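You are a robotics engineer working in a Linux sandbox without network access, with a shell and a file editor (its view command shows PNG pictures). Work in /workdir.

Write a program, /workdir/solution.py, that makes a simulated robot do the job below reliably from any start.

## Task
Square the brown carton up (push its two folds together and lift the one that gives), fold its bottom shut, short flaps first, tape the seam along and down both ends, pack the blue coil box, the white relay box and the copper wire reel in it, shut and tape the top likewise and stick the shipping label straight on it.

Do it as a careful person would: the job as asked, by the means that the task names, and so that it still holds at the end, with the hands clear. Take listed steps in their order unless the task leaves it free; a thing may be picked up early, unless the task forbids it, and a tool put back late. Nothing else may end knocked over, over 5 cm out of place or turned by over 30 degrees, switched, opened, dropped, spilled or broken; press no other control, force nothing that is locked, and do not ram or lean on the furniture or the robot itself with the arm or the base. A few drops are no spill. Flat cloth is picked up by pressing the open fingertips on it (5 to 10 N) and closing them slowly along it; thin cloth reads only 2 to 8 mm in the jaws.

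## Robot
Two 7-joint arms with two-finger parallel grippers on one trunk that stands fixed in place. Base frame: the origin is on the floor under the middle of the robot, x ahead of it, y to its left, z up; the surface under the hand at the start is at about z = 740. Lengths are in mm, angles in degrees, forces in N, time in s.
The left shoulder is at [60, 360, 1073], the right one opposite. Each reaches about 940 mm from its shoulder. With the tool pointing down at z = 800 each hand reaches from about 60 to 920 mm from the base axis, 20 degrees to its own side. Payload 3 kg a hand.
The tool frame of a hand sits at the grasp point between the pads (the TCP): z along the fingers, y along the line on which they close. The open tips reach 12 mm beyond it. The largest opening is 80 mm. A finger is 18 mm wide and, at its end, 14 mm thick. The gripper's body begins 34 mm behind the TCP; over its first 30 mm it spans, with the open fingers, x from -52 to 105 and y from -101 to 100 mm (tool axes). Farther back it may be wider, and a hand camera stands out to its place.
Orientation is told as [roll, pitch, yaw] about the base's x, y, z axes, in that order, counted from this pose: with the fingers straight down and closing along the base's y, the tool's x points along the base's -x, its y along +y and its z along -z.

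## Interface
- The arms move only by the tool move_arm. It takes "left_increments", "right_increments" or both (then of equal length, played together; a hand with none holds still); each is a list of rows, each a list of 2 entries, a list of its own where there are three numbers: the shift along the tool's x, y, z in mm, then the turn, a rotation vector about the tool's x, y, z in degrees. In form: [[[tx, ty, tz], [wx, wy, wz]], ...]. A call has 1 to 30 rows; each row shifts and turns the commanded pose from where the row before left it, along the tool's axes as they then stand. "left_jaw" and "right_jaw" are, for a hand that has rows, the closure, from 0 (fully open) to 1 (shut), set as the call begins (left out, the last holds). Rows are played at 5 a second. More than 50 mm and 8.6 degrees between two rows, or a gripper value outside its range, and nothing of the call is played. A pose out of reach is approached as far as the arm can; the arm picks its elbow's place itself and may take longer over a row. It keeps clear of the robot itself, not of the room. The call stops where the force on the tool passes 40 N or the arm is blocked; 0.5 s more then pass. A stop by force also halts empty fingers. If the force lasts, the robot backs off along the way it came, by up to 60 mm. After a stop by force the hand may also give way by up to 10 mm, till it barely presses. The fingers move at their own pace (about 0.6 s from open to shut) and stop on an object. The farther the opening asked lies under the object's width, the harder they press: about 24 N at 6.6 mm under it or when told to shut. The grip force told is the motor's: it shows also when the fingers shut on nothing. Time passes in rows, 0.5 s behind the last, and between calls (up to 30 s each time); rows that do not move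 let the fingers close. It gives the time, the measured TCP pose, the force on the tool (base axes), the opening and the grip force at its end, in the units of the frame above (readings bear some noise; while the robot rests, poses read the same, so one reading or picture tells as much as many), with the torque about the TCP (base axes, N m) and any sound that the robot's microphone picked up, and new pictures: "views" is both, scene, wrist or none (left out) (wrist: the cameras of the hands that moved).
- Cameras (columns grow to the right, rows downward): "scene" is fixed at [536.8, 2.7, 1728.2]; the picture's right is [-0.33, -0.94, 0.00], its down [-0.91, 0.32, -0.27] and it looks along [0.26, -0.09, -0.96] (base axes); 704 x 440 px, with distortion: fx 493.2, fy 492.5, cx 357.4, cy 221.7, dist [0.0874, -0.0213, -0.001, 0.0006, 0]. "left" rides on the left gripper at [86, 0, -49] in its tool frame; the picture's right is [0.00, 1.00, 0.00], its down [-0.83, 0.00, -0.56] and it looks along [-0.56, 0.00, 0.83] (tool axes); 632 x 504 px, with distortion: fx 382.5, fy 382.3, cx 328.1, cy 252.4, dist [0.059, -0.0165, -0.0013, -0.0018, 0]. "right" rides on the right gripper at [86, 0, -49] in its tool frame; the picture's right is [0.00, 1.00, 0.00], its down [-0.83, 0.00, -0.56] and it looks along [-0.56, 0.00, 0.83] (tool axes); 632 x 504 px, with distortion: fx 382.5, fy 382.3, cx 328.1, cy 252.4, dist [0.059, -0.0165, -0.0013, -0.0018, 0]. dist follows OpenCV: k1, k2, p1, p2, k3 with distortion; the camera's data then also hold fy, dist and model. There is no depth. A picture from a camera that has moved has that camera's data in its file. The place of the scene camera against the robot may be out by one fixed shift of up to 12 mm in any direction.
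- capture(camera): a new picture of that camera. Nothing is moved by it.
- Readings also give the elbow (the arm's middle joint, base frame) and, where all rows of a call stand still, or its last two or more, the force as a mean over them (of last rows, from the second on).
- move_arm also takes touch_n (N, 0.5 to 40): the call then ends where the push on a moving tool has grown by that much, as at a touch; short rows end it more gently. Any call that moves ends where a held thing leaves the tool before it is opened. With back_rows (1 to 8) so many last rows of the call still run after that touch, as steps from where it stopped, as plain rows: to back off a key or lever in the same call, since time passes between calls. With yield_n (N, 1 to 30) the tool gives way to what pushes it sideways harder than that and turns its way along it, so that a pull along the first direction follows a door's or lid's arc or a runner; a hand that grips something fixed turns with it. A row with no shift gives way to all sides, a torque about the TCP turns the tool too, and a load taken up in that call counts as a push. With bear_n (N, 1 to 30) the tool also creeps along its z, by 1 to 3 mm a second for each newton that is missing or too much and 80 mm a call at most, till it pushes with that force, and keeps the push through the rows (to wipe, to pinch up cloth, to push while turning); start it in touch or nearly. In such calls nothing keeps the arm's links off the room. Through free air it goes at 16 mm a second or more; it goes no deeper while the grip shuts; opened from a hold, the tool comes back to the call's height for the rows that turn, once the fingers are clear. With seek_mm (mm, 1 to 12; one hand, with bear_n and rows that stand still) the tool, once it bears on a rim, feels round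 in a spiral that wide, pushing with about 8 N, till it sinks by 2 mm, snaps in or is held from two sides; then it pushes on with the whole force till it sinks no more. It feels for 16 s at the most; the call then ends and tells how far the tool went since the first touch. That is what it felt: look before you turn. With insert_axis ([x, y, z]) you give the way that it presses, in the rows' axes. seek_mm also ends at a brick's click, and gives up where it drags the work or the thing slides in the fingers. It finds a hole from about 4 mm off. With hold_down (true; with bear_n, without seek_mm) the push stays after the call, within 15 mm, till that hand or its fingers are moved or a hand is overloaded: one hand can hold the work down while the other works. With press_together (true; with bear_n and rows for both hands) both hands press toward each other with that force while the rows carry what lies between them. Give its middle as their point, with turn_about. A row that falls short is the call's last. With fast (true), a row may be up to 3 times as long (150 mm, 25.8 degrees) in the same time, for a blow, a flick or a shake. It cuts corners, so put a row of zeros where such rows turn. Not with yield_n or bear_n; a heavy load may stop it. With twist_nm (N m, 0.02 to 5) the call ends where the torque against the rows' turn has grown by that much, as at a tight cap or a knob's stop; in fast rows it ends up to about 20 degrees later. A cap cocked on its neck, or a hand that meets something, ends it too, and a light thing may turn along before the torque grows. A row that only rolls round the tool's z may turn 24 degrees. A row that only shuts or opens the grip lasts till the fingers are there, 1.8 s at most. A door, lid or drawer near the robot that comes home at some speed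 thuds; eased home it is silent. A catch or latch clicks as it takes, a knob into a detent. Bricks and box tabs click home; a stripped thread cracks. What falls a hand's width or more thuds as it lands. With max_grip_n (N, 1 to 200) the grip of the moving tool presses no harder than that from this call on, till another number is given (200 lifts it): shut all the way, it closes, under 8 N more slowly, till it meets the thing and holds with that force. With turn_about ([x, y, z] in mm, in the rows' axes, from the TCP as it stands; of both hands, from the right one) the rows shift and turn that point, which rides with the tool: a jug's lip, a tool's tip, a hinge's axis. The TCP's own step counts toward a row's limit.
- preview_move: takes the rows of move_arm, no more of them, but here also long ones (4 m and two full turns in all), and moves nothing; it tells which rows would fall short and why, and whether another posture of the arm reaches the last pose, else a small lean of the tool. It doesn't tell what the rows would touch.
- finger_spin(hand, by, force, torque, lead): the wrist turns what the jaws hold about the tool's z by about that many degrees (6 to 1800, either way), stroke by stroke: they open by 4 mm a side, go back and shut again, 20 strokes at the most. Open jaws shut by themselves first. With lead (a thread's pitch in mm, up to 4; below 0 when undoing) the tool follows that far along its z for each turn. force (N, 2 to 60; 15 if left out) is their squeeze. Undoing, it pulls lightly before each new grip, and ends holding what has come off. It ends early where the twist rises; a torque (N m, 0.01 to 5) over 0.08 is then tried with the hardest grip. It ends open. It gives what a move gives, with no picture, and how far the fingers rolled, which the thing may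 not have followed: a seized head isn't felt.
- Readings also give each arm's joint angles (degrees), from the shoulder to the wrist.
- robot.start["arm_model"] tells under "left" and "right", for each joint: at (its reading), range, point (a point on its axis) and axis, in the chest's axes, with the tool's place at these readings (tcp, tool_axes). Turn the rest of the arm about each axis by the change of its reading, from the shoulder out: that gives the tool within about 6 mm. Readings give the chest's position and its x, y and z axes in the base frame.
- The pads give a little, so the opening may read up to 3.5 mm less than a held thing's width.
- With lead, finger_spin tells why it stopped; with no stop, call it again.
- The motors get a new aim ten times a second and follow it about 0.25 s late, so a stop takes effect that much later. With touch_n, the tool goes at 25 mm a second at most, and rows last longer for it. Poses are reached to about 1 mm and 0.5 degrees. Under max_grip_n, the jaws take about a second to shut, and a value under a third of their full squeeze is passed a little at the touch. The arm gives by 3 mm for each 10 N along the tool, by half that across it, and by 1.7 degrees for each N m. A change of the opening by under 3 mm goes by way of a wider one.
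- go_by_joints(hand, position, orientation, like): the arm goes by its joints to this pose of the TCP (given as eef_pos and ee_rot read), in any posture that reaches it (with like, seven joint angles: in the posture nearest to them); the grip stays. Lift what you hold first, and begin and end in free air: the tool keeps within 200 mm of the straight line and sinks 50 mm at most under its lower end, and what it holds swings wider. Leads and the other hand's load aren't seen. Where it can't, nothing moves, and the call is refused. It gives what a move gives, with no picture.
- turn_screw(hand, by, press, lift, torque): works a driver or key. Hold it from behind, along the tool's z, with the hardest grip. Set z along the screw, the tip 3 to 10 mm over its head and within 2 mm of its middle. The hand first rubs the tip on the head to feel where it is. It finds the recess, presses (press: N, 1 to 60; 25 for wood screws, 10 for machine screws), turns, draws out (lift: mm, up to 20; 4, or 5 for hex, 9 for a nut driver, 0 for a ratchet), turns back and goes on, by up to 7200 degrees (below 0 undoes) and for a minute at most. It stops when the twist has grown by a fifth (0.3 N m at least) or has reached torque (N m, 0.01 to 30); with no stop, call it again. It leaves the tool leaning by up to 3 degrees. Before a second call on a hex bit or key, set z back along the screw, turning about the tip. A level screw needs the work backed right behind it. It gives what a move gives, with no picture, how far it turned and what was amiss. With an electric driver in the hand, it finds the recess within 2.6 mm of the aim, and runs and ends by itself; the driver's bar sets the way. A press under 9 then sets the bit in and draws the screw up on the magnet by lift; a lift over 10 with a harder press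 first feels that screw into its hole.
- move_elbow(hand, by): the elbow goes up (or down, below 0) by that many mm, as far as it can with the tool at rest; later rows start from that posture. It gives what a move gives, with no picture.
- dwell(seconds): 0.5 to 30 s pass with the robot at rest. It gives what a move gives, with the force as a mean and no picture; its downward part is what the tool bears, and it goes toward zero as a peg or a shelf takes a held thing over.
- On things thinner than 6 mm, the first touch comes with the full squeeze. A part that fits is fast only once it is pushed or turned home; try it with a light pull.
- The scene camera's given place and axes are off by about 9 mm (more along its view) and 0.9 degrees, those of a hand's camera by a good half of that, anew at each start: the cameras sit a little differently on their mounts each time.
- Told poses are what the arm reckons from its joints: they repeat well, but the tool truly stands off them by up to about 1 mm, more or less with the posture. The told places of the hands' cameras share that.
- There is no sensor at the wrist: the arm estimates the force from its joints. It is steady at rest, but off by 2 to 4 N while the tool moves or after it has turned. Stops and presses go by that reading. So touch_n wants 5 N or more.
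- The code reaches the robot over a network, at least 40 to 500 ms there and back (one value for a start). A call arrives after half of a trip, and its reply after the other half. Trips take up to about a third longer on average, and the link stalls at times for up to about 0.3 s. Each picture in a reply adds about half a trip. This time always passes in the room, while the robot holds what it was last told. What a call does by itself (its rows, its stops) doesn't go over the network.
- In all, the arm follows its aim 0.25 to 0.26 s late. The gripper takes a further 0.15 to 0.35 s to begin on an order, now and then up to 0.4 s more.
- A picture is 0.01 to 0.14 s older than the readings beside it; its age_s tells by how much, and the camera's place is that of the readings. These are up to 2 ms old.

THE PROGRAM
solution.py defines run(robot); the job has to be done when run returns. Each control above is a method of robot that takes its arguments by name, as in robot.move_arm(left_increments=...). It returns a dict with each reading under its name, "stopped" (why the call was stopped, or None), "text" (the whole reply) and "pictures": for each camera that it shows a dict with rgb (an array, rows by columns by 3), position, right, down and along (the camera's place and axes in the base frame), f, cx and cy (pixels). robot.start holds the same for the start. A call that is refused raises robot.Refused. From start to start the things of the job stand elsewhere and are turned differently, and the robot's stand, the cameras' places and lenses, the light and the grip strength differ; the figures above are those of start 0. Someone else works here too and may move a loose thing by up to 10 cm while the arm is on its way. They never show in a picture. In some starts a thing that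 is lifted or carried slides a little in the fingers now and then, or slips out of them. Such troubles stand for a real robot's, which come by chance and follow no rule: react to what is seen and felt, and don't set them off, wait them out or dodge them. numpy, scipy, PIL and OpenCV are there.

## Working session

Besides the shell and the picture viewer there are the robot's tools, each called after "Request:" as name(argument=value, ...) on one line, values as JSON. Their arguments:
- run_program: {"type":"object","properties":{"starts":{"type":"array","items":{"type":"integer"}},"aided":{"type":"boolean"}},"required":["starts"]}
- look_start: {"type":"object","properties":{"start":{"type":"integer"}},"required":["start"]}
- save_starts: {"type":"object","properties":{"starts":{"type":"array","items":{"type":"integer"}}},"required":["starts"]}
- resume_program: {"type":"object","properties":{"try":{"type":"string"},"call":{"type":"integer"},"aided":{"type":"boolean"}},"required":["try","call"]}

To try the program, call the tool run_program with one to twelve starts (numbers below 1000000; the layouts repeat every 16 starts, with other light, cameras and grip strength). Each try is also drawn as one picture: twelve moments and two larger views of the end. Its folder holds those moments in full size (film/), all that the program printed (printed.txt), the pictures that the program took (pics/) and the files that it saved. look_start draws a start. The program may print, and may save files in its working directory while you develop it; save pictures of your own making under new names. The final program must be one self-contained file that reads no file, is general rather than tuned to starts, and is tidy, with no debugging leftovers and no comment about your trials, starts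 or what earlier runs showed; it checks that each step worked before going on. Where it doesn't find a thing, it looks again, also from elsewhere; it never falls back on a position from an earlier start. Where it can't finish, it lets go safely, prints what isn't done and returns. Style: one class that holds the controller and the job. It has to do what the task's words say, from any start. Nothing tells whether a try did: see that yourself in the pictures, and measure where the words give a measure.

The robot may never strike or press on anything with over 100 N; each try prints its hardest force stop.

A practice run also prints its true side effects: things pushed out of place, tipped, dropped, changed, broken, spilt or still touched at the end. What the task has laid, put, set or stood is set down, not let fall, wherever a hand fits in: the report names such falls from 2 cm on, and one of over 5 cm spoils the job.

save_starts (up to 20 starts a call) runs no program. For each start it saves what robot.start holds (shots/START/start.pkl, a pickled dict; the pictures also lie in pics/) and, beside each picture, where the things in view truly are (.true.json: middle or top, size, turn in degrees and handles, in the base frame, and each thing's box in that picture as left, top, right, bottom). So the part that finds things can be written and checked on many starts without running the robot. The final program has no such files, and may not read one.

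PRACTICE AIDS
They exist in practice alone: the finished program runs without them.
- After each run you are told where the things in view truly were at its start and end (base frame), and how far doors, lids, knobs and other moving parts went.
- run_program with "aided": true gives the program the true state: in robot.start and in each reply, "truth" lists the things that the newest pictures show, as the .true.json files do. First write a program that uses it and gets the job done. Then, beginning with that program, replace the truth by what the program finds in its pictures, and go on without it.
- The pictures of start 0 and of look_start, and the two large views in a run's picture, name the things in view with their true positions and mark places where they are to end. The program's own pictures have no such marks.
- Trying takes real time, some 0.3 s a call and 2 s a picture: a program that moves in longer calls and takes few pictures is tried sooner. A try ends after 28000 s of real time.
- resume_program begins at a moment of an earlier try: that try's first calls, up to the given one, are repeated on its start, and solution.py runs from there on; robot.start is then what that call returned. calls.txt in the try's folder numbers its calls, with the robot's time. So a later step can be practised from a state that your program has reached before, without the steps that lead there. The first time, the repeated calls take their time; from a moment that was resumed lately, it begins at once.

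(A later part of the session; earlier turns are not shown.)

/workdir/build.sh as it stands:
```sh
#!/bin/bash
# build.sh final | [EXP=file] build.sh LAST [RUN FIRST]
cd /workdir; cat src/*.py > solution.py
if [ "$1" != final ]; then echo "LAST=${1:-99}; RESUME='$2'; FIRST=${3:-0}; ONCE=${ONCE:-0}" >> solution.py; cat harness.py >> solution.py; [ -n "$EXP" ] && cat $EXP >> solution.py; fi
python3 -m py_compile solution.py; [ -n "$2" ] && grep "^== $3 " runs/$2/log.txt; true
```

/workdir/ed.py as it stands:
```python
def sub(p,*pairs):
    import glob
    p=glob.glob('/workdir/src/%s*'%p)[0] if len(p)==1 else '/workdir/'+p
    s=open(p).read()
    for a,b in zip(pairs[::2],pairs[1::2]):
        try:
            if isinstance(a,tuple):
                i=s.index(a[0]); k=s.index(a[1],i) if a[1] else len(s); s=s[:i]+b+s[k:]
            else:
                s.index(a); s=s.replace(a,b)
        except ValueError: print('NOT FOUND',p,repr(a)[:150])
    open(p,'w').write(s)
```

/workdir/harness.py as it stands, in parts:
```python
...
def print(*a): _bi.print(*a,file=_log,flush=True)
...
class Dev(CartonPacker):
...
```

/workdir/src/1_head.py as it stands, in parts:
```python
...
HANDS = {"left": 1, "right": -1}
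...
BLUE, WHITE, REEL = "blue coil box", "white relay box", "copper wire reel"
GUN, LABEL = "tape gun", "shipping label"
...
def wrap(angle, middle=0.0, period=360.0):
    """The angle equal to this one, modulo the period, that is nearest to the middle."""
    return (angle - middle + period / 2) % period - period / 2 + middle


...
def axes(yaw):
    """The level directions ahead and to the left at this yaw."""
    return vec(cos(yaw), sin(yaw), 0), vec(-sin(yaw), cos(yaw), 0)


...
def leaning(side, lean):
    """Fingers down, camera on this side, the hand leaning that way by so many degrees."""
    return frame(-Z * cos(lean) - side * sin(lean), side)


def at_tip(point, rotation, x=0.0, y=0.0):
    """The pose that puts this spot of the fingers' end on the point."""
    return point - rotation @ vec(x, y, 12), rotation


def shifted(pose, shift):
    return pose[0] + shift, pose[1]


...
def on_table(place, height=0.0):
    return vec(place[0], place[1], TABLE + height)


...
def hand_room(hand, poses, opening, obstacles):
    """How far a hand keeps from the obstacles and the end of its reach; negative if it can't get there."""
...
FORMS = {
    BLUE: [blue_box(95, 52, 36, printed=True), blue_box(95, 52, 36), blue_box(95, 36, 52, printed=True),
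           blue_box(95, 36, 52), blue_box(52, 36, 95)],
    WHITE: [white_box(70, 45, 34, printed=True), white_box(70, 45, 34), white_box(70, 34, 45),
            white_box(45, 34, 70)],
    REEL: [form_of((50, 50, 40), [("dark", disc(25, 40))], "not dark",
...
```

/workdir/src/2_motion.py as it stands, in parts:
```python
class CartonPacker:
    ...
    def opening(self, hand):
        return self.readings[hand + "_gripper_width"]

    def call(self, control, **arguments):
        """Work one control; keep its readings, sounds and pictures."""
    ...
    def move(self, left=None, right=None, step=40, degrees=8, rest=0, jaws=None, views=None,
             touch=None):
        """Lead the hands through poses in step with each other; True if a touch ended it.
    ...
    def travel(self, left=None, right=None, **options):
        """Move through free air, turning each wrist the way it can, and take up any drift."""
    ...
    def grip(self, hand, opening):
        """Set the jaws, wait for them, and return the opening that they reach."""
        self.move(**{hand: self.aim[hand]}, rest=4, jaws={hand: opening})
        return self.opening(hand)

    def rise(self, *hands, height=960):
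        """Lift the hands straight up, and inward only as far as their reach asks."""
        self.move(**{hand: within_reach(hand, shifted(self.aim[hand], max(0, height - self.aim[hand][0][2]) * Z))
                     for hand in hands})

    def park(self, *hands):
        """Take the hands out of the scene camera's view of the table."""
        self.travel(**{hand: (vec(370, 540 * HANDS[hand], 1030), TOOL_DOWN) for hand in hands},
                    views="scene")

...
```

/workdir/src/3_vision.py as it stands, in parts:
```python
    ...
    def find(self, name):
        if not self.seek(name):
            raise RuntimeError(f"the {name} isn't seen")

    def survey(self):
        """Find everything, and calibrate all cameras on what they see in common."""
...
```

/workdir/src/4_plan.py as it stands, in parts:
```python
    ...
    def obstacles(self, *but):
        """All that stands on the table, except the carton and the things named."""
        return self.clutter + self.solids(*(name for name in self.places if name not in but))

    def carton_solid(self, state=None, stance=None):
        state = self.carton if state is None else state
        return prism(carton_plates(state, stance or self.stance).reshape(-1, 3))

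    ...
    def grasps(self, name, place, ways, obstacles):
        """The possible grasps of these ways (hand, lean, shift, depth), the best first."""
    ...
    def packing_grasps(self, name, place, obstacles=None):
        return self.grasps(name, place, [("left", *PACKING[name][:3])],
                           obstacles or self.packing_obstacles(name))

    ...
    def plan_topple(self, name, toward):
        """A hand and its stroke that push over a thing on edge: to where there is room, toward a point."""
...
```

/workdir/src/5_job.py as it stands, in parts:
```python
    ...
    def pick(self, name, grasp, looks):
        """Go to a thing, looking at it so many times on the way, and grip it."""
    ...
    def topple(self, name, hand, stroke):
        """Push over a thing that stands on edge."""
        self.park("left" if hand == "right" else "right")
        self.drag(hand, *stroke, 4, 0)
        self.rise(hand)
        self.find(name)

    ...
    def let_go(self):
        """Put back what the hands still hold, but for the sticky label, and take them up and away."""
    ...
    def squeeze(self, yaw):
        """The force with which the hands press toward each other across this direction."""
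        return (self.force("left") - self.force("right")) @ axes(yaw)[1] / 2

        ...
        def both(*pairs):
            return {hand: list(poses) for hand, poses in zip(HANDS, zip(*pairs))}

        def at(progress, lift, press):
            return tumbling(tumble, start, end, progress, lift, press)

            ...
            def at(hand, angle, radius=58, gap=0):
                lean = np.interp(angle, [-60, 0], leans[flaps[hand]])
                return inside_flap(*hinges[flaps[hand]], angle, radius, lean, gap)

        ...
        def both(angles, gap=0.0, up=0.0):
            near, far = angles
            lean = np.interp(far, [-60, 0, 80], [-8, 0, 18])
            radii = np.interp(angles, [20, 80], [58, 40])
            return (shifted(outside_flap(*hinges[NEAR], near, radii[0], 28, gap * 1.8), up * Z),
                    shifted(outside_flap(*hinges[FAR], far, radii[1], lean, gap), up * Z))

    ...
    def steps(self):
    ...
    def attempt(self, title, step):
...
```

View /workdir/runs/087_start90/film.png

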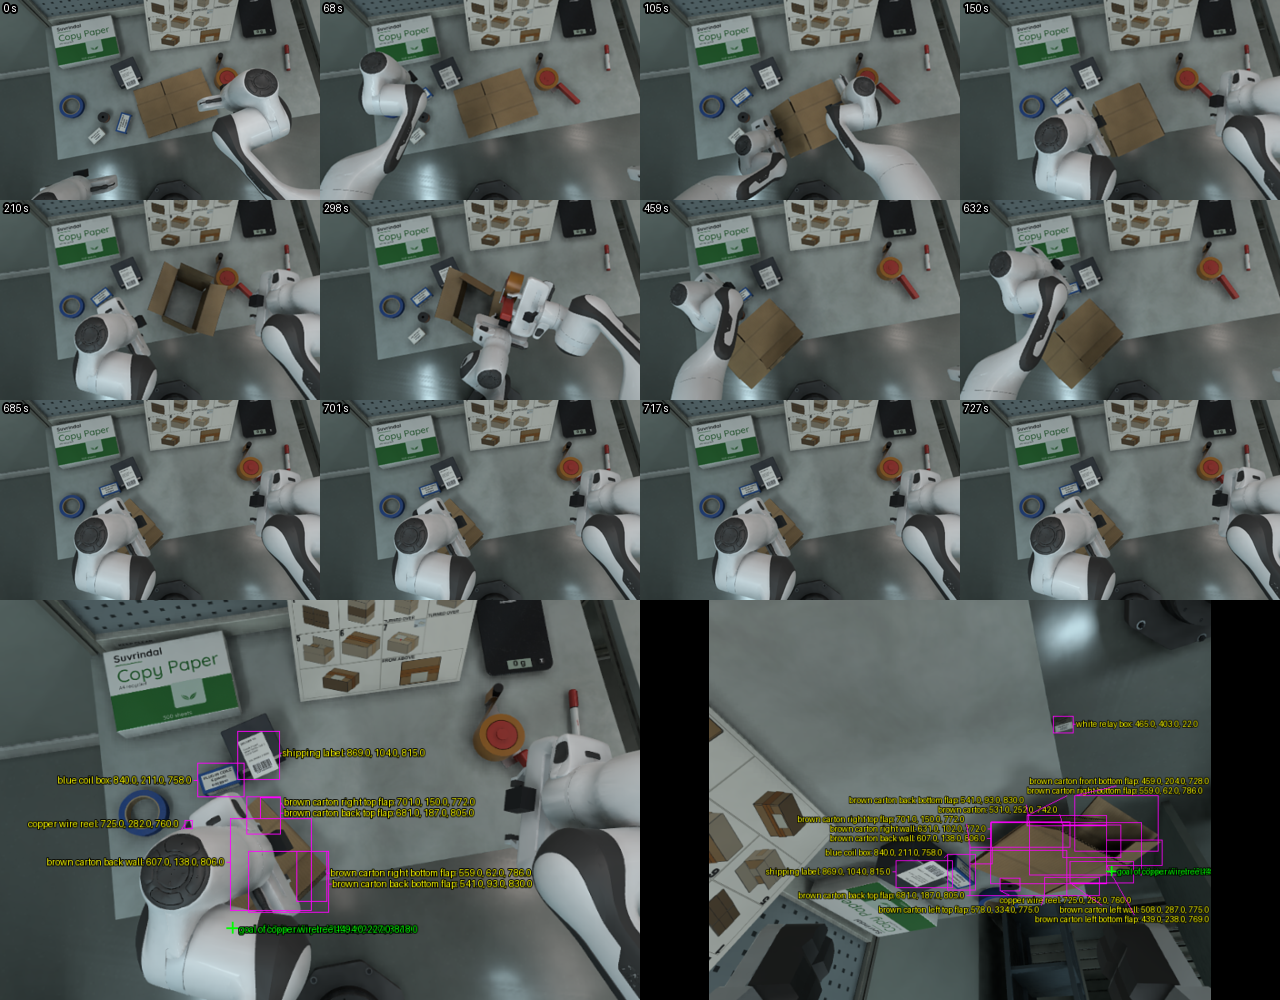

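```bash
cd /workdir; for r in runs/084_start7[0-9]; do echo $r $(grep "tumble l" $r/log.txt | awk '{print}' | python3 -c "
import sys,re
L=[l for l in sys.stdin]
o=[]
for i in range(0,len(L),7):
    q=[]
    for l in L[i+1:i+5]:
        F=re.findall(r'F\[([^\]]*)\]',l); a,b=[list(map(float,f.split())) for f in F]; q.append('%.0f'%((a[1]-b[1])/2))
    o.append('/'.join(q))
print(*o)"); done; grep "spot tape gun [01]" runs/086_start91/log.txt | grep -v None | head -12; ls runs/085_start85/pics | grep scene.png | tr '\n' ' '; sed -n 262,300p src/1_head.py
```

```text
runs/084_start70 -1/10/8/8 -0/5/5/6 -0/6/4/4 -0/10/7/8
runs/084_start71 -2/6/7/8 -4/4/6/7 -0/10/5/6 0/12/8/9
runs/084_start72 1/10/9/8 0/7/8/8 0/8/8/9 0/10/8/6
runs/084_start73 2/10/10/11 0/6/8/8 0/10/6/8 0/10/8/8
runs/084_start74 2/11/13/13 2/8/12/12 2/14/10/10 3/14/10/10
runs/084_start75 4/14/12/12 2/10/10/12 2/12/14/12 1/10/10/10
runs/084_start76 -1/6/6/6 -4/3/6/6 -2/8/6/7 -2/6/4/4
runs/084_start77 4/14/12/11 2/8/10/11 4/11/10/10 2/10/10/8
runs/084_start78 7/15/10/12 6/12/12/13 2/11/14/12 1/10/12/11
runs/084_start79 2/10/4/2 0/7/8/8 -2/6/10/9 -4/6/9/9
      spot tape gun 1 right [ 988.3 -132.1 -109. ] sc0.69 sh0.63 err [ 1.9  1.1 -1. ] 
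      spot tape gun 1 right [ 809.4 -478.2 -123.6] sc0.73 sh0.43 err [ 1.5  0.6 -0.6] 
      spot tape gun 1 right [ 804.5 -475.1 -122.4] sc0.73 sh0.40 err [ 1.7  1.2 -0.4] 
      spot tape gun 1 scene [ 773.3 -445.6 -118.8] sc0.85 sh0.80 err [ 3.7 -3.8  2.2] 
      spot tape gun 1 scene [ 773.3 -445.6 -118.8] sc0.85 sh0.80 err [ 3.7 -3.8  2.2] 
      spot tape gun 1 right [ 771.2 -441.  -121.3] sc0.72 sh0.41 err [ 1.5  0.8 -0.3] 
      spot tape gun 0 right [ 774.8 -472.2   12.5] sc0.82 sh0.76 err [ 1.3 -1.1 -0.5] 
000_scene.png 001_scene.png 008_scene.png 050_scene.png 052_scene.png 058_scene.png 072_scene.png 084_scene.png 086_scene.png 095_scene.png 098_scene.png 105_scene.png 111_scene.png 115_scene.png 119_scene.png 124_scene.png 127_scene.png 165_scene.png 168_scene.png 171_scene.png 177_scene.png 180_scene.png 186_scene.png 189_scene.png 195_scene.png 198_scene.png 206_scene.png 214_scene.png 217_scene.png 225_scene.png 231_scene.png 235_scene.png 239_scene.png 240_scene.png 250_scene.png 251_scene.png 261_scene.png 262_scene.png 273_scene.png 278_scene.png 283_scene.png 286_scene.png 322_scene.png 325_scene.png 328_scene.png 347_scene.png 349_scene.png 350_scene.png     fold = on_table(site, 6.6 - drop) - w * LONG + (Z * sin(angle) - w * cos(angle)) * (2 * SHORT - press)
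    return at_tip(fold + w * aside, frame(w * sin(lean) - Z * cos(lean), -u), y=-25)


def standing_place(site):
    """Where the carton is stood up: in reach of both hands, and near to where it was opened."""
    return vec(TURNING[0], np.clip(site[1], -200, TURNING[1]), 0)


def squeezing(point, yaw, half, pitch):
    """Both hands' fingertips on two opposite walls, this far to either side of the point."""
    s, w = axes(yaw)
    down = s * sin(pitch) - Z * cos(pitch)
    return [at_tip(point + side * w * half, frame(down * cos(42) - side * w * sin(42), side * w), x=-9)
            for side in HANDS.values()]


def tumbling(tumble, start, end, progress, lift, press):
    """Both hands' poses part of the way through a turn of the carton between them."""
    place, angle = start + (end - start) * progress, tumble.angle * progress
    s, w = axes(place[2])
    middle = on_table(place, tumble.heights[0] * cos(angle) + tumble.heights[1] * abs(sin(angle)) + lift)
    point = middle + turn(w, angle) @ (s * tumble.grip[0] + Z * tumble.grip[1])
    return squeezing(point, place[2], tumble.half - press, tumble.pitch - angle)


# Turns of the carton between both hands: the angle, the heights of its middle before and after,
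# half its width, the grip's place (ahead, up) from its middle, and the hands' pitch at first.
STAND_UP = SimpleNamespace(angle=90, heights=(78.5, 126.1), half=113.5, grip=(-15, 36.5), pitch=50)
SWIVEL = SimpleNamespace(angle=0, heights=(126.1, 0), half=78.5, grip=(-20, 15), pitch=25)
ONTO_END = SimpleNamespace(angle=-90, heights=(126.1, 113.5), half=78.5, grip=(0, 16), pitch=-40)
ONTO_BOTTOM = SimpleNamespace(angle=-90, heights=(113.5, 52.1), half=78.5, grip=(16, 50), pitch=-52)


def outside_flap(hinge, out, angle, radius, lean, gap=0.0):
    """Fingers on the outer face of a flap; while it hangs outward, their side rides its edge."""
    along, face = Z * cos(angle) - out * sin(angle), out * cos(angle) + Z * sin(angle)
    rotation = leaning(out, lean)
    if angle < -lean:
```

```bash
cd /workdir; cat > /tmp/e.py <<'EOF'
from ed import sub
sub('5', '''            self.move(**both(at(0, 0, -6)), step=8)
            self.move(**both(at(0, 0, 5)), step=3, rest=2)
            if self.squeeze(start[2]) < 4:
''', '''            self.move(**both(at(0, 0, -6)), step=8)
            bias = min(0, self.squeeze(start[2]))
            self.move(**both(at(0, 0, 5)), step=3, rest=2)
            if self.squeeze(start[2]) - bias < 3:
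''', "for place in (self.places[name], spot)), 4, 4)", "for place in (self.places[name], spot)), 4, 7)",
 '[self.pictures["right"]], 0.6, self.places[GUN], 20)', '[self.pictures["right"]], 0.4, self.places[GUN], 20)')
EOF
./py /tmp/e.py; cat > /tmp/x.py <<'EOF'
def run(robot):
    j=Dev(robot)
    try:
        j.survey()
        flip=j.places[BLUE][0]<740
        for name in (BLUE,WHITE):
            L=j.forms[name].size[0]; sh=1.25*(L/2-20)
            ob=j.obstacles(name)+[j.carton_solid()]
            gs=j.grasps(name,j.places[name],[("left",-50,sh,14),("left",-35,sh,14)],ob)
            print('stand',name,gs)
            if not gs: continue
            g=gs[0]; j.pick(name,g,2); j.rise('left',height=930)
            ah=axes(wrap(j.places[name][2],g.heading,180))[0]
            p=at_tip(on_table(j.places[name],L/2+sh),leaning(-ah,90+g.lean))
            j.move(left=[shifted(p,100*Z),shifted(p,15*Z)],degrees=5); j.move(left=shifted(p,-5*Z),step=4,touch=6)
            j.grip('left',g.opening); del j.held['left']; j.move(left=shifted(j.aim['left'],-100*p[1][:,2])); j.rise('left',height=1000)
            del j.places[name]
            if flip: FORMS[name][-1].falls=FORMS[name][-1].falls[2:]
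            j.find(name); print('FOUND',name,j.forms[name].size,j.places[name])
            if j.forms[name].falls:
                j.topple(name,*j.plan_topple(name,(700,220))); print('AFTER',name,j.forms[name].size,j.places[name])
        j.attempt(*j.steps()[1])
        for name in (BLUE,WHITE):
            gs=j.packing_grasps(name,j.places[name]); print('PACK',name,j.forms[name].size,len(gs))
            if gs: j.pick(name,gs[0],2); print('gripped',j.opening('left')); j.let_go()
    except Exception: print(_tb.format_exc())
    for c in('scene',*HANDS): j.call('capture',camera=c)
EOF
EXP=/tmp/x.py ONCE=0 ./build.sh 10
```

```text
(no output)
```

Request:
run_program(starts=[7,9,6,2], aided=true)

```text
start 7: the program ran to its end; ended at 41 s after 9 calls; force stops 0; side effects: none; picture: runs/088_start7/film.png
truly, at the start (base frame, mm): brown carton middle [755.0, -190.0, 742.0], turned -91.0 degrees; blue coil box middle [750.0, 56.0, 758.0], turned 56.0 degrees; brown carton inside top [711.0, -189.0, 818.0], turned -91.0 degrees; white relay box middle [638.0, 22.0, 757.0], turned 57.0 degrees; copper wire reel middle [737.0, 239.0, 760.0], turned -55.0 degrees; shipping label middle [843.0, 135.0, 815.0], turned -90.0 degrees; brown carton front bottom flap middle [667.0, -188.0, 742.0], turned to 0.0 degrees (shut 90.0, open 0.0); brown carton left bottom flap middle [671.0, -153.0, 748.0], turned to 0.0 degrees (shut 90.0, open 0.0); brown carton back bottom flap middle [665.0, -338.0, 751.0], turned to 0.0 degrees (shut 90.0, open 0.0); brown carton right bottom flap middle [668.0, -373.0, 744.0], turned to -0.0 degrees (shut 90.0, open 0.0); masking tape middle [790.0, 355.0, 752.0], turned -90.0 degrees; brown carton left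 wall middle [756.0, -155.0, 748.0], turned to 2.0 degrees (shut 90.0, open 0.0); brown carton back wall middle [753.0, -340.0, 751.0], turned to 178.0 degrees (shut 90.0, open 0.0); label feeder middle [876.0, 135.0, 777.0], turned -90.0 degrees; brown carton left top flap middle [841.0, -156.0, 748.0], turned to 0.0 degrees (shut 90.0, open 0.0); brown carton front top flap middle [844.0, -191.0, 742.0], turned to 0.0 degrees (shut 90.0, open 0.0)
truly, at the end (base frame, mm): brown carton middle [755.0, -190.0, 742.0], turned -91.0 degrees; blue coil box middle [750.0, 56.0, 758.0], turned 56.0 degrees; brown carton inside top [711.0, -189.0, 818.0], turned -91.0 degrees; white relay box middle [638.0, 22.0, 757.0], turned 57.0 degrees; copper wire reel middle [737.0, 239.0, 760.0], turned -55.0 degrees; shipping label middle [843.0, 135.0, 815.0], turned -90.0 degrees; brown carton left bottom flap middle [671.0, -153.0, 748.0], turned to 0.0 degrees (shut 90.0, open 0.0); brown carton front bottom flap middle [667.0, -188.0, 742.0], turned to 0.0 degrees (shut 90.0, open 0.0); brown carton left wall middle [756.0, -155.0, 748.0], turned to 2.0 degrees (shut 90.0, open 0.0); brown carton back bottom flap middle [665.0, -338.0, 751.0], turned to 0.0 degrees (shut 90.0, open 0.0); brown carton left top flap middle [841.0, -156.0, 748.0], turned to 0.0 degrees (shut 90.0, open 0.0); brown carton back wall middle [753.0, -340.0, 751.0], turned to 178.0 degrees (shut 90.0, open 0.0); brown carton front top flap middle [844.0, -191.0, 742.0], turned to 0.0 degrees (shut 90.0, open 0.0); label feeder middle [876.0, 135.0, 777.0], turned -90.0 degrees; brown carton back top flap middle [842.0, -341.0, 751.0], turned to 0.0 degrees (shut 90.0, open 0.0); masking tape middle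 [790.0, 355.0, 752.0], turned -90.0 degrees
truly, parts that move: brown carton front bottom flap turns from 90 (shut) to 0 (open) degrees: 0 at the start, 0 to 0 on the way, 0 at the end; brown carton left bottom flap turns from 90 (shut) to 0 (open) degrees: 0 at the start, 0 to 0 on the way, 0 at the end; brown carton back bottom flap turns from 90 (shut) to 0 (open) degrees: 0 at the start, 0 to 0 on the way, 0 at the end; brown carton right bottom flap turns from 90 (shut) to 0 (open) degrees: -0 at the start, -0 to -0 on the way, -0 at the end; brown carton left wall turns from 90 (shut) to 0 (open) degrees: 2 at the start, 2 to 2 on the way, 2 at the end; brown carton back wall turns from 90 (shut) to 0 (open) degrees: 178 at the start, 178 to 178 on the way, 178 at the end; brown carton left top flap turns from 90 (shut) to 0 (open) degrees: 0 at the start, 0 to 0 on the way, 0 at the end; brown carton front top flap turns from 90 (shut) to 0 (open) degrees: 0 at the start, 0 to 0 on the way, 0 at the end

start 9: the program ran to its end; ended at 43 s after 9 calls; force stops 0; side effects: none; picture: runs/088_start9/film.png
truly, at the start (base frame, mm): brown carton middle [694.0, -136.0, 742.0], turned -81.0 degrees; blue coil box middle [724.0, 60.0, 758.0], turned -120.0 degrees; brown carton inside top [650.0, -143.0, 818.0], turned -81.0 degrees; white relay box middle [668.0, 259.0, 757.0], turned 141.0 degrees; copper wire reel middle [762.0, 212.0, 760.0], turned -32.0 degrees; shipping label middle [864.0, 142.0, 815.0], turned -114.0 degrees; brown carton left bottom flap middle [604.0, -115.0, 748.0], turned to 0.0 degrees (shut 90.0, open 0.0); brown carton front bottom flap middle [606.0, -150.0, 742.0], turned to 0.0 degrees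 (shut 90.0, open 0.0); brown carton back bottom flap middle [629.0, -298.0, 751.0], turned to 0.0 degrees (shut 90.0, open 0.0); brown carton left wall middle [688.0, -101.0, 748.0], turned to 2.0 degrees (shut 90.0, open 0.0); masking tape middle [790.0, 355.0, 752.0], turned -90.0 degrees; brown carton back wall middle [717.0, -284.0, 751.0], turned to 178.0 degrees (shut 90.0, open 0.0); label feeder middle [894.0, 129.0, 777.0], turned -114.0 degrees; brown carton left top flap middle [772.0, -88.0, 748.0], turned to 0.0 degrees (shut 90.0, open 0.0); brown carton front top flap middle [781.0, -122.0, 742.0], turned to 0.0 degrees (shut 90.0, open 0.0); brown carton back top flap middle [805.0, -270.0, 751.0], turned to 0.0 degrees (shut 90.0, open 0.0)
truly, at the end (base frame, mm): brown carton middle [694.0, -136.0, 742.0], turned -81.0 degrees; blue coil box middle [724.0, 60.0, 758.0], turned -120.0 degrees; brown carton inside top [650.0, -143.0, 818.0], turned -81.0 degrees; white relay box middle [668.0, 259.0, 757.0], turned 141.0 degrees; copper wire reel middle [762.0, 212.0, 760.0], turned -32.0 degrees; shipping label middle [864.0, 142.0, 815.0], turned -114.0 degrees; brown carton left bottom flap middle [604.0, -115.0, 748.0], turned to 0.0 degrees (shut 90.0, open 0.0); brown carton front bottom flap middle [606.0, -150.0, 742.0], turned to 0.0 degrees (shut 90.0, open 0.0); brown carton left wall middle [688.0, -101.0, 748.0], turned to 2.0 degrees (shut 90.0, open 0.0); brown carton left top flap middle [772.0, -88.0, 748.0], turned to 0.0 degrees (shut 90.0, open 0.0); brown carton front top flap middle [781.0, -122.0, 742.0], turned to 0.0 degrees (shut 90.0, open 0.0); brown carton back bottom flap middle [629.0, -298.0, 751.0], turned to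 0.0 degrees (shut 90.0, open 0.0); brown carton back wall middle [717.0, -284.0, 751.0], turned to 178.0 degrees (shut 90.0, open 0.0); label feeder middle [894.0, 129.0, 777.0], turned -114.0 degrees; brown carton back top flap middle [805.0, -270.0, 751.0], turned to 0.0 degrees (shut 90.0, open 0.0); masking tape middle [790.0, 355.0, 752.0], turned -90.0 degrees
truly, parts that move: brown carton left bottom flap turns from 90 (shut) to 0 (open) degrees: 0 at the start, 0 to 0 on the way, 0 at the end; brown carton front bottom flap turns from 90 (shut) to 0 (open) degrees: 0 at the start, 0 to 0 on the way, 0 at the end; brown carton back bottom flap turns from 90 (shut) to 0 (open) degrees: 0 at the start, 0 to 0 on the way, 0 at the end; brown carton left wall turns from 90 (shut) to 0 (open) degrees: 2 at the start, 2 to 2 on the way, 2 at the end; brown carton back wall turns from 90 (shut) to 0 (open) degrees: 178 at the start, 178 to 178 on the way, 178 at the end; brown carton left top flap turns from 90 (shut) to 0 (open) degrees: 0 at the start, 0 to 0 on the way, 0 at the end; brown carton front top flap turns from 90 (shut) to 0 (open) degrees: 0 at the start, 0 to 0 on the way, 0 at the end; brown carton back top flap turns from 90 (shut) to 0 (open) degrees: 0 at the start, 0 to 0 on the way, 0 at the end

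start 6: the program ran to its end; ended at 148 s after 59 calls; force stops 0; side effects: none; picture: runs/088_start6/film.png
truly, at the start (base frame, mm): brown carton middle [735.0, -206.0, 742.0], turned -72.0 degrees; blue coil box middle [752.0, 138.0, 758.0], turned -167.0 degrees; brown carton inside top [693.0, -220.0, 818.0], turned -72.0 degrees; white relay box middle [670.0, 275.0, 757.0], turned -43.0 degrees; copper wire reel middle [630.0, 69.0, 760.0], turned 102.0 degrees; shipping label middle [779.0, 9.0, 815.0], turned -92.0 degrees; brown carton left bottom flap middle [643.0, -199.0, 748.0], turned to 0.0 degrees (shut 90.0, open 0.0); brown carton front bottom flap middle [651.0, -234.0, 742.0], turned to 0.0 degrees (shut 90.0, open 0.0); brown carton back bottom flap middle [698.0, -376.0, 751.0], turned to 0.0 degrees (shut 90.0, open 0.0); brown carton left wall middle [724.0, -172.0, 748.0], turned to 2.0 degrees (shut 90.0, open 0.0); label feeder middle [812.0, 8.0, 777.0], turned -92.0 degrees; masking tape middle [790.0, 305.0, 752.0], turned -90.0 degrees; brown carton back wall middle [782.0, -348.0, 751.0], turned to 178.0 degrees (shut 90.0, open 0.0); brown carton left top flap middle [805.0, -146.0, 748.0], turned to 0.0 degrees (shut 90.0, open 0.0); brown carton front top flap middle [819.0, -178.0, 742.0], turned to 0.0 degrees (shut 90.0, open 0.0)
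truly, at the end (base frame, mm): brown carton middle [735.0, -206.0, 742.0], turned -72.0 degrees; blue coil box middle [760.0, 177.0, 758.0], turned -164.0 degrees; brown carton inside top [693.0, -220.0, 818.0], turned -72.0 degrees; white relay box middle [670.0, 274.0, 757.0], turned -43.0 degrees; copper wire reel middle [601.0, 224.0, 760.0], turned 101.0 degrees; shipping label middle [779.0, 9.0, 815.0], turned -92.0 degrees; masking tape middle [790.0, 305.0, 752.0], turned -90.0 degrees; label feeder middle [812.0, 8.0, 777.0], turned -92.0 degrees
truly, parts that move: brown carton left bottom flap turns from 90 (shut) to 0 (open) degrees: 0 at the start, 0 to 0 on the way, 0 at the end; brown carton front bottom flap turns from 90 (shut) to 0 (open) degrees: 0 at the start, 0 to 0 on the way, 0 at the end; brown carton back bottom flap turns from 90 (shut) to 0 (open) degrees: 0 at the start, 0 to 0 on the way, 0 at the end; brown carton left wall turns from 90 (shut) to 0 (open) degrees: 2 at the start, 2 to 2 on the way, 2 at the end; brown carton back wall turns from 90 (shut) to 0 (open) degrees: 178 at the start, 178 to 178 on the way, 178 at the end; brown carton left top flap turns from 90 (shut) to 0 (open) degrees: 0 at the start, 0 to 0 on the way, 0 at the end; brown carton front top flap turns from 90 (shut) to 0 (open) degrees: 0 at the start, 0 to 0 on the way, 0 at the end; brown carton back top flap turns from 90 (shut) to 0 (open) degrees: 0 at the start, 0 to 0 on the way, 0 at the end

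start 2: the program ran to its end; ended at 52 s after 15 calls; force stops 0; side effects: sp coils is still touched; picture: runs/088_start2/film.png
truly, at the start (base frame, mm): blue coil box middle [677.0, 31.0, 758.0], turned 150.0 degrees; brown carton inside top [678.0, -189.0, 818.0], turned -88.0 degrees; white relay box middle [676.0, 163.0, 757.0], turned -44.0 degrees; copper wire reel middle [776.0, 140.0, 760.0], turned 91.0 degrees; shipping label middle [849.0, 32.0, 815.0], turned -101.0 degrees; masking tape middle [790.0, 255.0, 752.0], turned -90.0 degrees; brown carton back bottom flap middle [639.0, -340.0, 751.0], turned to 0.0 degrees (shut 90.0, open 0.0); brown carton back wall middle [728.0, -337.0, 751.0], turned to 178.0 degrees (shut 90.0, open 0.0); brown carton front bottom flap middle [634.0, -190.0, 742.0], turned to 0.0 degrees (shut 90.0, open 0.0); brown carton left bottom flap middle [637.0, -155.0, 748.0], turned to 0.0 degrees (shut 90.0, open 0.0); brown carton back top flap middle [817.0, -334.0, 751.0], turned to 0.0 degrees (shut 90.0, open 0.0); label feeder middle [881.0, 25.0, 777.0], turned -101.0 degrees; brown carton left wall middle [721.0, -152.0, 748.0], turned to 2.0 degrees (shut 90.0, open 0.0); brown carton front top flap middle [811.0, -184.0, 742.0], turned to 0.0 degrees (shut 90.0, open 0.0); brown carton left top flap middle [806.0, -149.0, 748.0], turned to 0.0 degrees (shut 90.0, open 0.0); red tape gun middle [805.0, -617.0, 769.0], turned 6.0 degrees
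truly, at the end (base frame, mm): brown carton middle [723.0, -187.0, 742.0], turned -88.0 degrees; blue coil box middle [677.0, 30.0, 915.0], turned 151.0 degrees; brown carton inside top [678.0, -189.0, 818.0], turned -88.0 degrees; white relay box middle [676.0, 163.0, 757.0], turned -44.0 degrees; copper wire reel middle [776.0, 140.0, 760.0], turned 91.0 degrees; shipping label middle [849.0, 32.0, 815.0], turned -101.0 degrees; brown carton left bottom flap middle [637.0, -155.0, 748.0], turned to 0.0 degrees (shut 90.0, open 0.0); brown carton front bottom flap middle [634.0, -190.0, 742.0], turned to 0.0 degrees (shut 90.0, open 0.0); brown carton left wall middle [721.0, -152.0, 748.0], turned to 2.0 degrees (shut 90.0, open 0.0); label feeder middle [881.0, 25.0, 777.0], turned -101.0 degrees; masking tape middle [790.0, 255.0, 752.0], turned -90.0 degrees; brown carton left top flap middle [806.0, -149.0, 748.0], turned to 0.0 degrees (shut 90.0, open 0.0); brown carton back bottom flap middle [639.0, -340.0, 751.0], turned to 0.0 degrees (shut 90.0, open 0.0); brown carton front top flap middle [811.0, -184.0, 742.0], turned to 0.0 degrees (shut 90.0, open 0.0); brown carton back wall middle [728.0, -337.0, 751.0], turned to 178.0 degrees (shut 90.0, open 0.0); brown carton back top flap middle [817.0, -334.0, 751.0], turned to 0.0 degrees (shut 90.0, open 0.0)
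truly, parts that move: brown carton back bottom flap turns from 90 (shut) to 0 (open) degrees: 0 at the start, 0 to 0 on the way, 0 at the end; brown carton back wall turns from 90 (shut) to 0 (open) degrees: 178 at the start, 178 to 178 on the way, 178 at the end; brown carton front bottom flap turns from 90 (shut) to 0 (open) degrees: 0 at the start, 0 to 0 on the way, 0 at the end; brown carton left bottom flap turns from 90 (shut) to 0 (open) degrees: 0 at the start, 0 to 0 on the way, 0 at the end; brown carton back top flap turns from 90 (shut) to 0 (open) degrees: 0 at the start, 0 to 0 on the way, 0 at the end; brown carton left wall turns from 90 (shut) to 0 (open) degrees: 2 at the start, 2 to 2 on the way, 2 at the end; brown carton front top flap turns from 90 (shut) to 0 (open) degrees: 0 at the start, 0 to 0 on the way, 0 at the end; brown carton left top flap turns from 90 (shut) to 0 (open) degrees: 0 at the start, 0 to 0 on the way, 0 at the end
```

```bash
cd /workdir; for s in 7 9 6 2; do echo "--- $s"; grep -v "survey" runs/088_start$s/log.txt | grep -v "None err\|carton lying" | sed -n '7,60p' | cut -c1-220 | grep -v "spot shipping\|spot tape" | head -$([ $s = 6 ] && echo 30 || echo 22); done
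```

```text
--- 7
stand blue coil box []
stand white relay box [namespace(hand='left', lean=-35, shift=18.75, depth=14, heading=np.float64(236.69590226050778), opening=67), namespace(hand='left', lean=-50, shift=18.75, depth=14, heading=np.float64(236.695902260
  6  40.0 pick l[580  78 974] e171.8 F[ 1  5 -1] w67.1  PIC
Traceback (most recent call last):
  File "solution.py", line 2159, in run
    g=gs[0]; j.pick(name,g,2); j.rise('left',height=930)
             ~~~~~~^^^^^^^^^^
  File "solution.py", line 1368, in pick
    self.travel(**{hand: [shifted(backed(HOVER), 70 * Z), backed(HOVER)]}, jaws={hand: grasp.opening},
    ~~~~~~~~~~~^^^^^^^^^^^^^^^^^^^^^^^^^^^^^^^^^^^^^^^^^^^^^^^^^^^^^^^^^^^^^^^^^^^^^^^^^^^^^^^^^^^^^^^
  File "solution.py", line 571, in travel
    self.move(**paths, rest=1, **options)
    ~~~~~~~~~^^^^^^^^^^^^^^^^^^^^^^^^^^^^
  File "solution.py", line 2074, in move
    try: return super().move(left,right,**k)
                ~~~~~~~~~~~~^^^^^^^^^^^^^^^^
  File "solution.py", line 548, in move
    raise RuntimeError(trouble)
RuntimeError: left hand out of reach, approached as far as the arm can

--- 9
      mounts {'scene': array([ 0.7,  0.4, -2. ,  0.3, -0.1, -0.2]), 'left': array([ -1.3,   2.2, -11. ,   0.2,   0.2,  -0.3]), 'right': array([ 2.3,  2.5, -4.4,  0.2, -0.2,  0.7])}
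stand blue coil box [namespace(hand='left', lean=-35, shift=34.375, depth=14, heading=np.float64(239.65466818155772), opening=74), namespace(hand='left', lean=-50, shift=34.375, depth=14, heading=np.float64(239.654668181
  6  41.9 pick l[634  82 972] e159.9 F[ 0  2 -1] w74.0 LIM1=163  PIC
Traceback (most recent call last):
  File "solution.py", line 2159, in run
    g=gs[0]; j.pick(name,g,2); j.rise('left',height=930)
             ~~~~~~^^^^^^^^^^
  File "solution.py", line 1368, in pick
    self.travel(**{hand: [shifted(backed(HOVER), 70 * Z), backed(HOVER)]}, jaws={hand: grasp.opening},
    ~~~~~~~~~~~^^^^^^^^^^^^^^^^^^^^^^^^^^^^^^^^^^^^^^^^^^^^^^^^^^^^^^^^^^^^^^^^^^^^^^^^^^^^^^^^^^^^^^^
  File "solution.py", line 571, in travel
    self.move(**paths, rest=1, **options)
    ~~~~~~~~~^^^^^^^^^^^^^^^^^^^^^^^^^^^^
  File "solution.py", line 2074, in move
    try: return super().move(left,right,**k)
                ~~~~~~~~~~~~^^^^^^^^^^^^^^^^
  File "solution.py", line 548, in move
    raise RuntimeError(trouble)
RuntimeError: left hand out of reach, approached as far as the arm can

--- 6
stand blue coil box []
stand white relay box []
== 1 make room call 5 t 26.0 cpu 20
      site [ 622. -215.    8.] room 5 spare 15 table (array([ 552., -860.]), array([ inf, 396.])) clutter 3
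  6  41.8 make_room>arrange>shift>park r[ 369 -541 1030] e1.5 F[ 0  0 -1] w80.1  PIC
  7  45.4 make_room>arrange>shift>pick l[629  68 894] e1.6 F[-2 -2  1] w72.1  PIC
      spot copper wire reel 0 left [629.9  69.8   0. ] sc0.85 sh0.92 err [-0.1  0.8  0. ] 
  8  47.0 make_room>arrange>shift>pick l[630  68 824] e1.5 F[ 0 -2 -1] w72.1  PIC
      spot copper wire reel 0 left [629.7  69.6  -0. ] sc0.89 sh0.73 err [-0.3  0.6 -0. ] 
  9  49.9 make_room>arrange>shift>pick l[630  69 778] e0.3 F[-3 -1  2] w72.1  
 10  51.9 make_room>arrange>shift>pick>grip l[630  69 778] e0.6 F[-2  1  2] w49.6  
 11  54.1 make_room>arrange>shift>set_down>rise l[630  69 878] e0.7 F[0 0 0] w0.0   STOP stopped in row 3 (left hand): the held thing left the tool; the commanded pose is now the measured o
Trying to make room: stopped in row 3 (left hand): the held thing left the tool; the commanded pose is now the measured one
 12  56.1 let_go>grip l[630  69 878] e0.1 F[-1  0  0] w40.0  
 13  57.7 let_go>rise l[ 630   69 1001] e0.9 F[0 0 1] w40.0  
 14  58.7 let_go>rise r[ 369 -541 1050] e1.7 F[0 0 0] w80.1  
      site [ 622. -215.    8.] room 5 spare 15 table (array([ 552., -860.]), array([ inf, 396.])) clutter 3
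 16  63.8 make_room>arrange>shift>pick l[630  70 893] e0.5 F[-1  0  2] w72.1  PIC
      spot copper wire reel 0 left [629.4  69.7  -0. ] sc0.85 sh0.92 err [-0.6  0.7 -0. ] 
 17  65.4 make_room>arrange>shift>pick l[630  69 823] e0.5 F[0 0 0] w72.1  PIC
      spot copper wire reel 0 left [629.4  69.8  -0. ] sc0.89 sh0.90 err [-0.6  0.8 -0. ] 
 18  68.2 make_room>arrange>shift>pick l[629  69 779] e0.8 F[ 0 -1  2] w72.1  
 19  70.2 make_room>arrange>shift>pick>grip l[630  70 779] e0.7 F[-1 -1  2] w49.6  
 20  71.8 make_room>arrange>shift>set_down>rise l[629  69 878] e0.7 F[ 0  0 -2] w49.6  
 21  74.6 make_room>arrange>shift>set_down l[600 224 804] e0.9 F[ 0  0 -2] w49.6  
 22  76.4 make_room>arrange>shift>set_down l[601 225 779] e1.0 F[ 0 -2 -1] w49.6  
 23  78.5 make_room>arrange>shift>set_down>grip l[601 225 779] e0.9 F[ 0 -2  1] w71.7  
 24  79.9 make_room>arrange>shift>set_down l[600 225 892] e0.9 F[ 1 -1 -1] w71.7  PIC
      spot copper wire reel 0 left [600.5 225.4   0. ] sc0.84 sh0.92 err [-0.5  1.4  0. ] 
 25  81.3 make_room>arrange>shift>rise l[600 225 960] e0.7 F[ 2  0 -2] w71.7  
--- 2
stand blue coil box [namespace(hand='left', lean=-35, shift=34.375, depth=14, heading=np.float64(150.47067283438588), opening=74)]
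  7  43.5 pick l[583  83 866] e0.7 F[ 1 -2 -1] w73.9  PIC
      spot blue coil box 0 left [677.2  29.8 -29.5] sc0.79 sh0.94 err [ 0.2 -1.2  0.5] 
  8  45.0 pick l[619  62 809] e1.1 F[ 3 -3  0] w73.9  PIC
      spot blue coil box 0 left [677.   29.7 -29.5] sc0.75 sh0.96 err [ 0.  -1.3  0.5] 
  9  47.6 pick l[641  50 772] e0.3 F[-2 -2  0] w73.9  
 10  49.5 pick>grip l[641  49 772] e0.7 F[-2  0  0] w50.8  
 11  50.9 rise l[641  50 929] e1.0 F[ 0 -2  0] w50.8  
 11  50.9  l[641  50 929] e99.1 F[ 0 -2  0] w50.8  
Traceback (most recent call last):
  File "solution.py", line 505, in call
    reply = getattr(self.robot, control)(**arguments)
Refused: row 18 steps farther than a row can; nothing moved

The above exception was the direct cause of the following exception:

Traceback (most recent call last):
```

```bash
cd /workdir; cat > /tmp/x.py <<'EOF'
def run(robot):
    j=Dev(robot)
    try:
        j.survey(); j.park('right')
        flip=j.places[BLUE][0]<700
        for name in (BLUE,WHITE):
          try:
            L=j.forms[name].size[0]; sh=1.25*(L/2-20)
            ob=j.obstacles(name)+[j.carton_solid()]
            gs=j.grasps(name,j.places[name],[("left",-50,sh,14)],ob) or j.grasps(name,j.places[name],[("left",-35,sh,14)],ob)
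            print('stand',name,gs)
            if not gs: continue
            g=gs[0]; j.pick(name,g,2); j.rise('left',height=930)
            c=[]
            for dh in range(-90,91,15):
                ah=axes(g.heading+dh)[0]
                p=at_tip(on_table(j.places[name],L/2+sh),leaning(-ah,90+g.lean))
                c.append((min(40,hand_room('left',[p,shifted(p,100*Z),shifted(p,-100*p[1][:,2])],74,ob))-abs(dh)/10,p))
            r,p=max(c,key=lambda t:t[0]); print('room',r)
            j.travel(left=[shifted(p,100*Z),shifted(p,15*Z)],degrees=5); j.move(left=shifted(p,-5*Z),step=4,touch=6)
            j.grip('left',g.opening); del j.held['left']; j.move(left=shifted(j.aim['left'],-100*p[1][:,2])); j.rise('left',height=1000)
            del j.places[name]
            if flip: FORMS[name][-1].falls=FORMS[name][-1].falls[2:]
            j.find(name); print('FOUND',name,j.forms[name].size,j.places[name])
            if j.forms[name].falls:
                j.topple(name,*j.plan_topple(name,(700,220))); print('AFTER',name,j.forms[name].size,j.places[name])
          except RuntimeError as e: print('EXPFAIL',e); j.let_go()
        j.attempt(*j.steps()[1]); j.park('right')
        for name in (BLUE,WHITE):
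            gs=j.packing_grasps(name,j.places[name]); print('PACK',name,j.forms[name].size,len(gs))
            if gs: j.pick(name,gs[0],2); print('gripped',j.opening('left')); j.let_go()
    except Exception: print(_tb.format_exc())
    for c in('scene',*HANDS): j.call('capture',camera=c)
EOF
EXP=/tmp/x.py ONCE=0 ./build.sh 10
```

```text
(no output)
```

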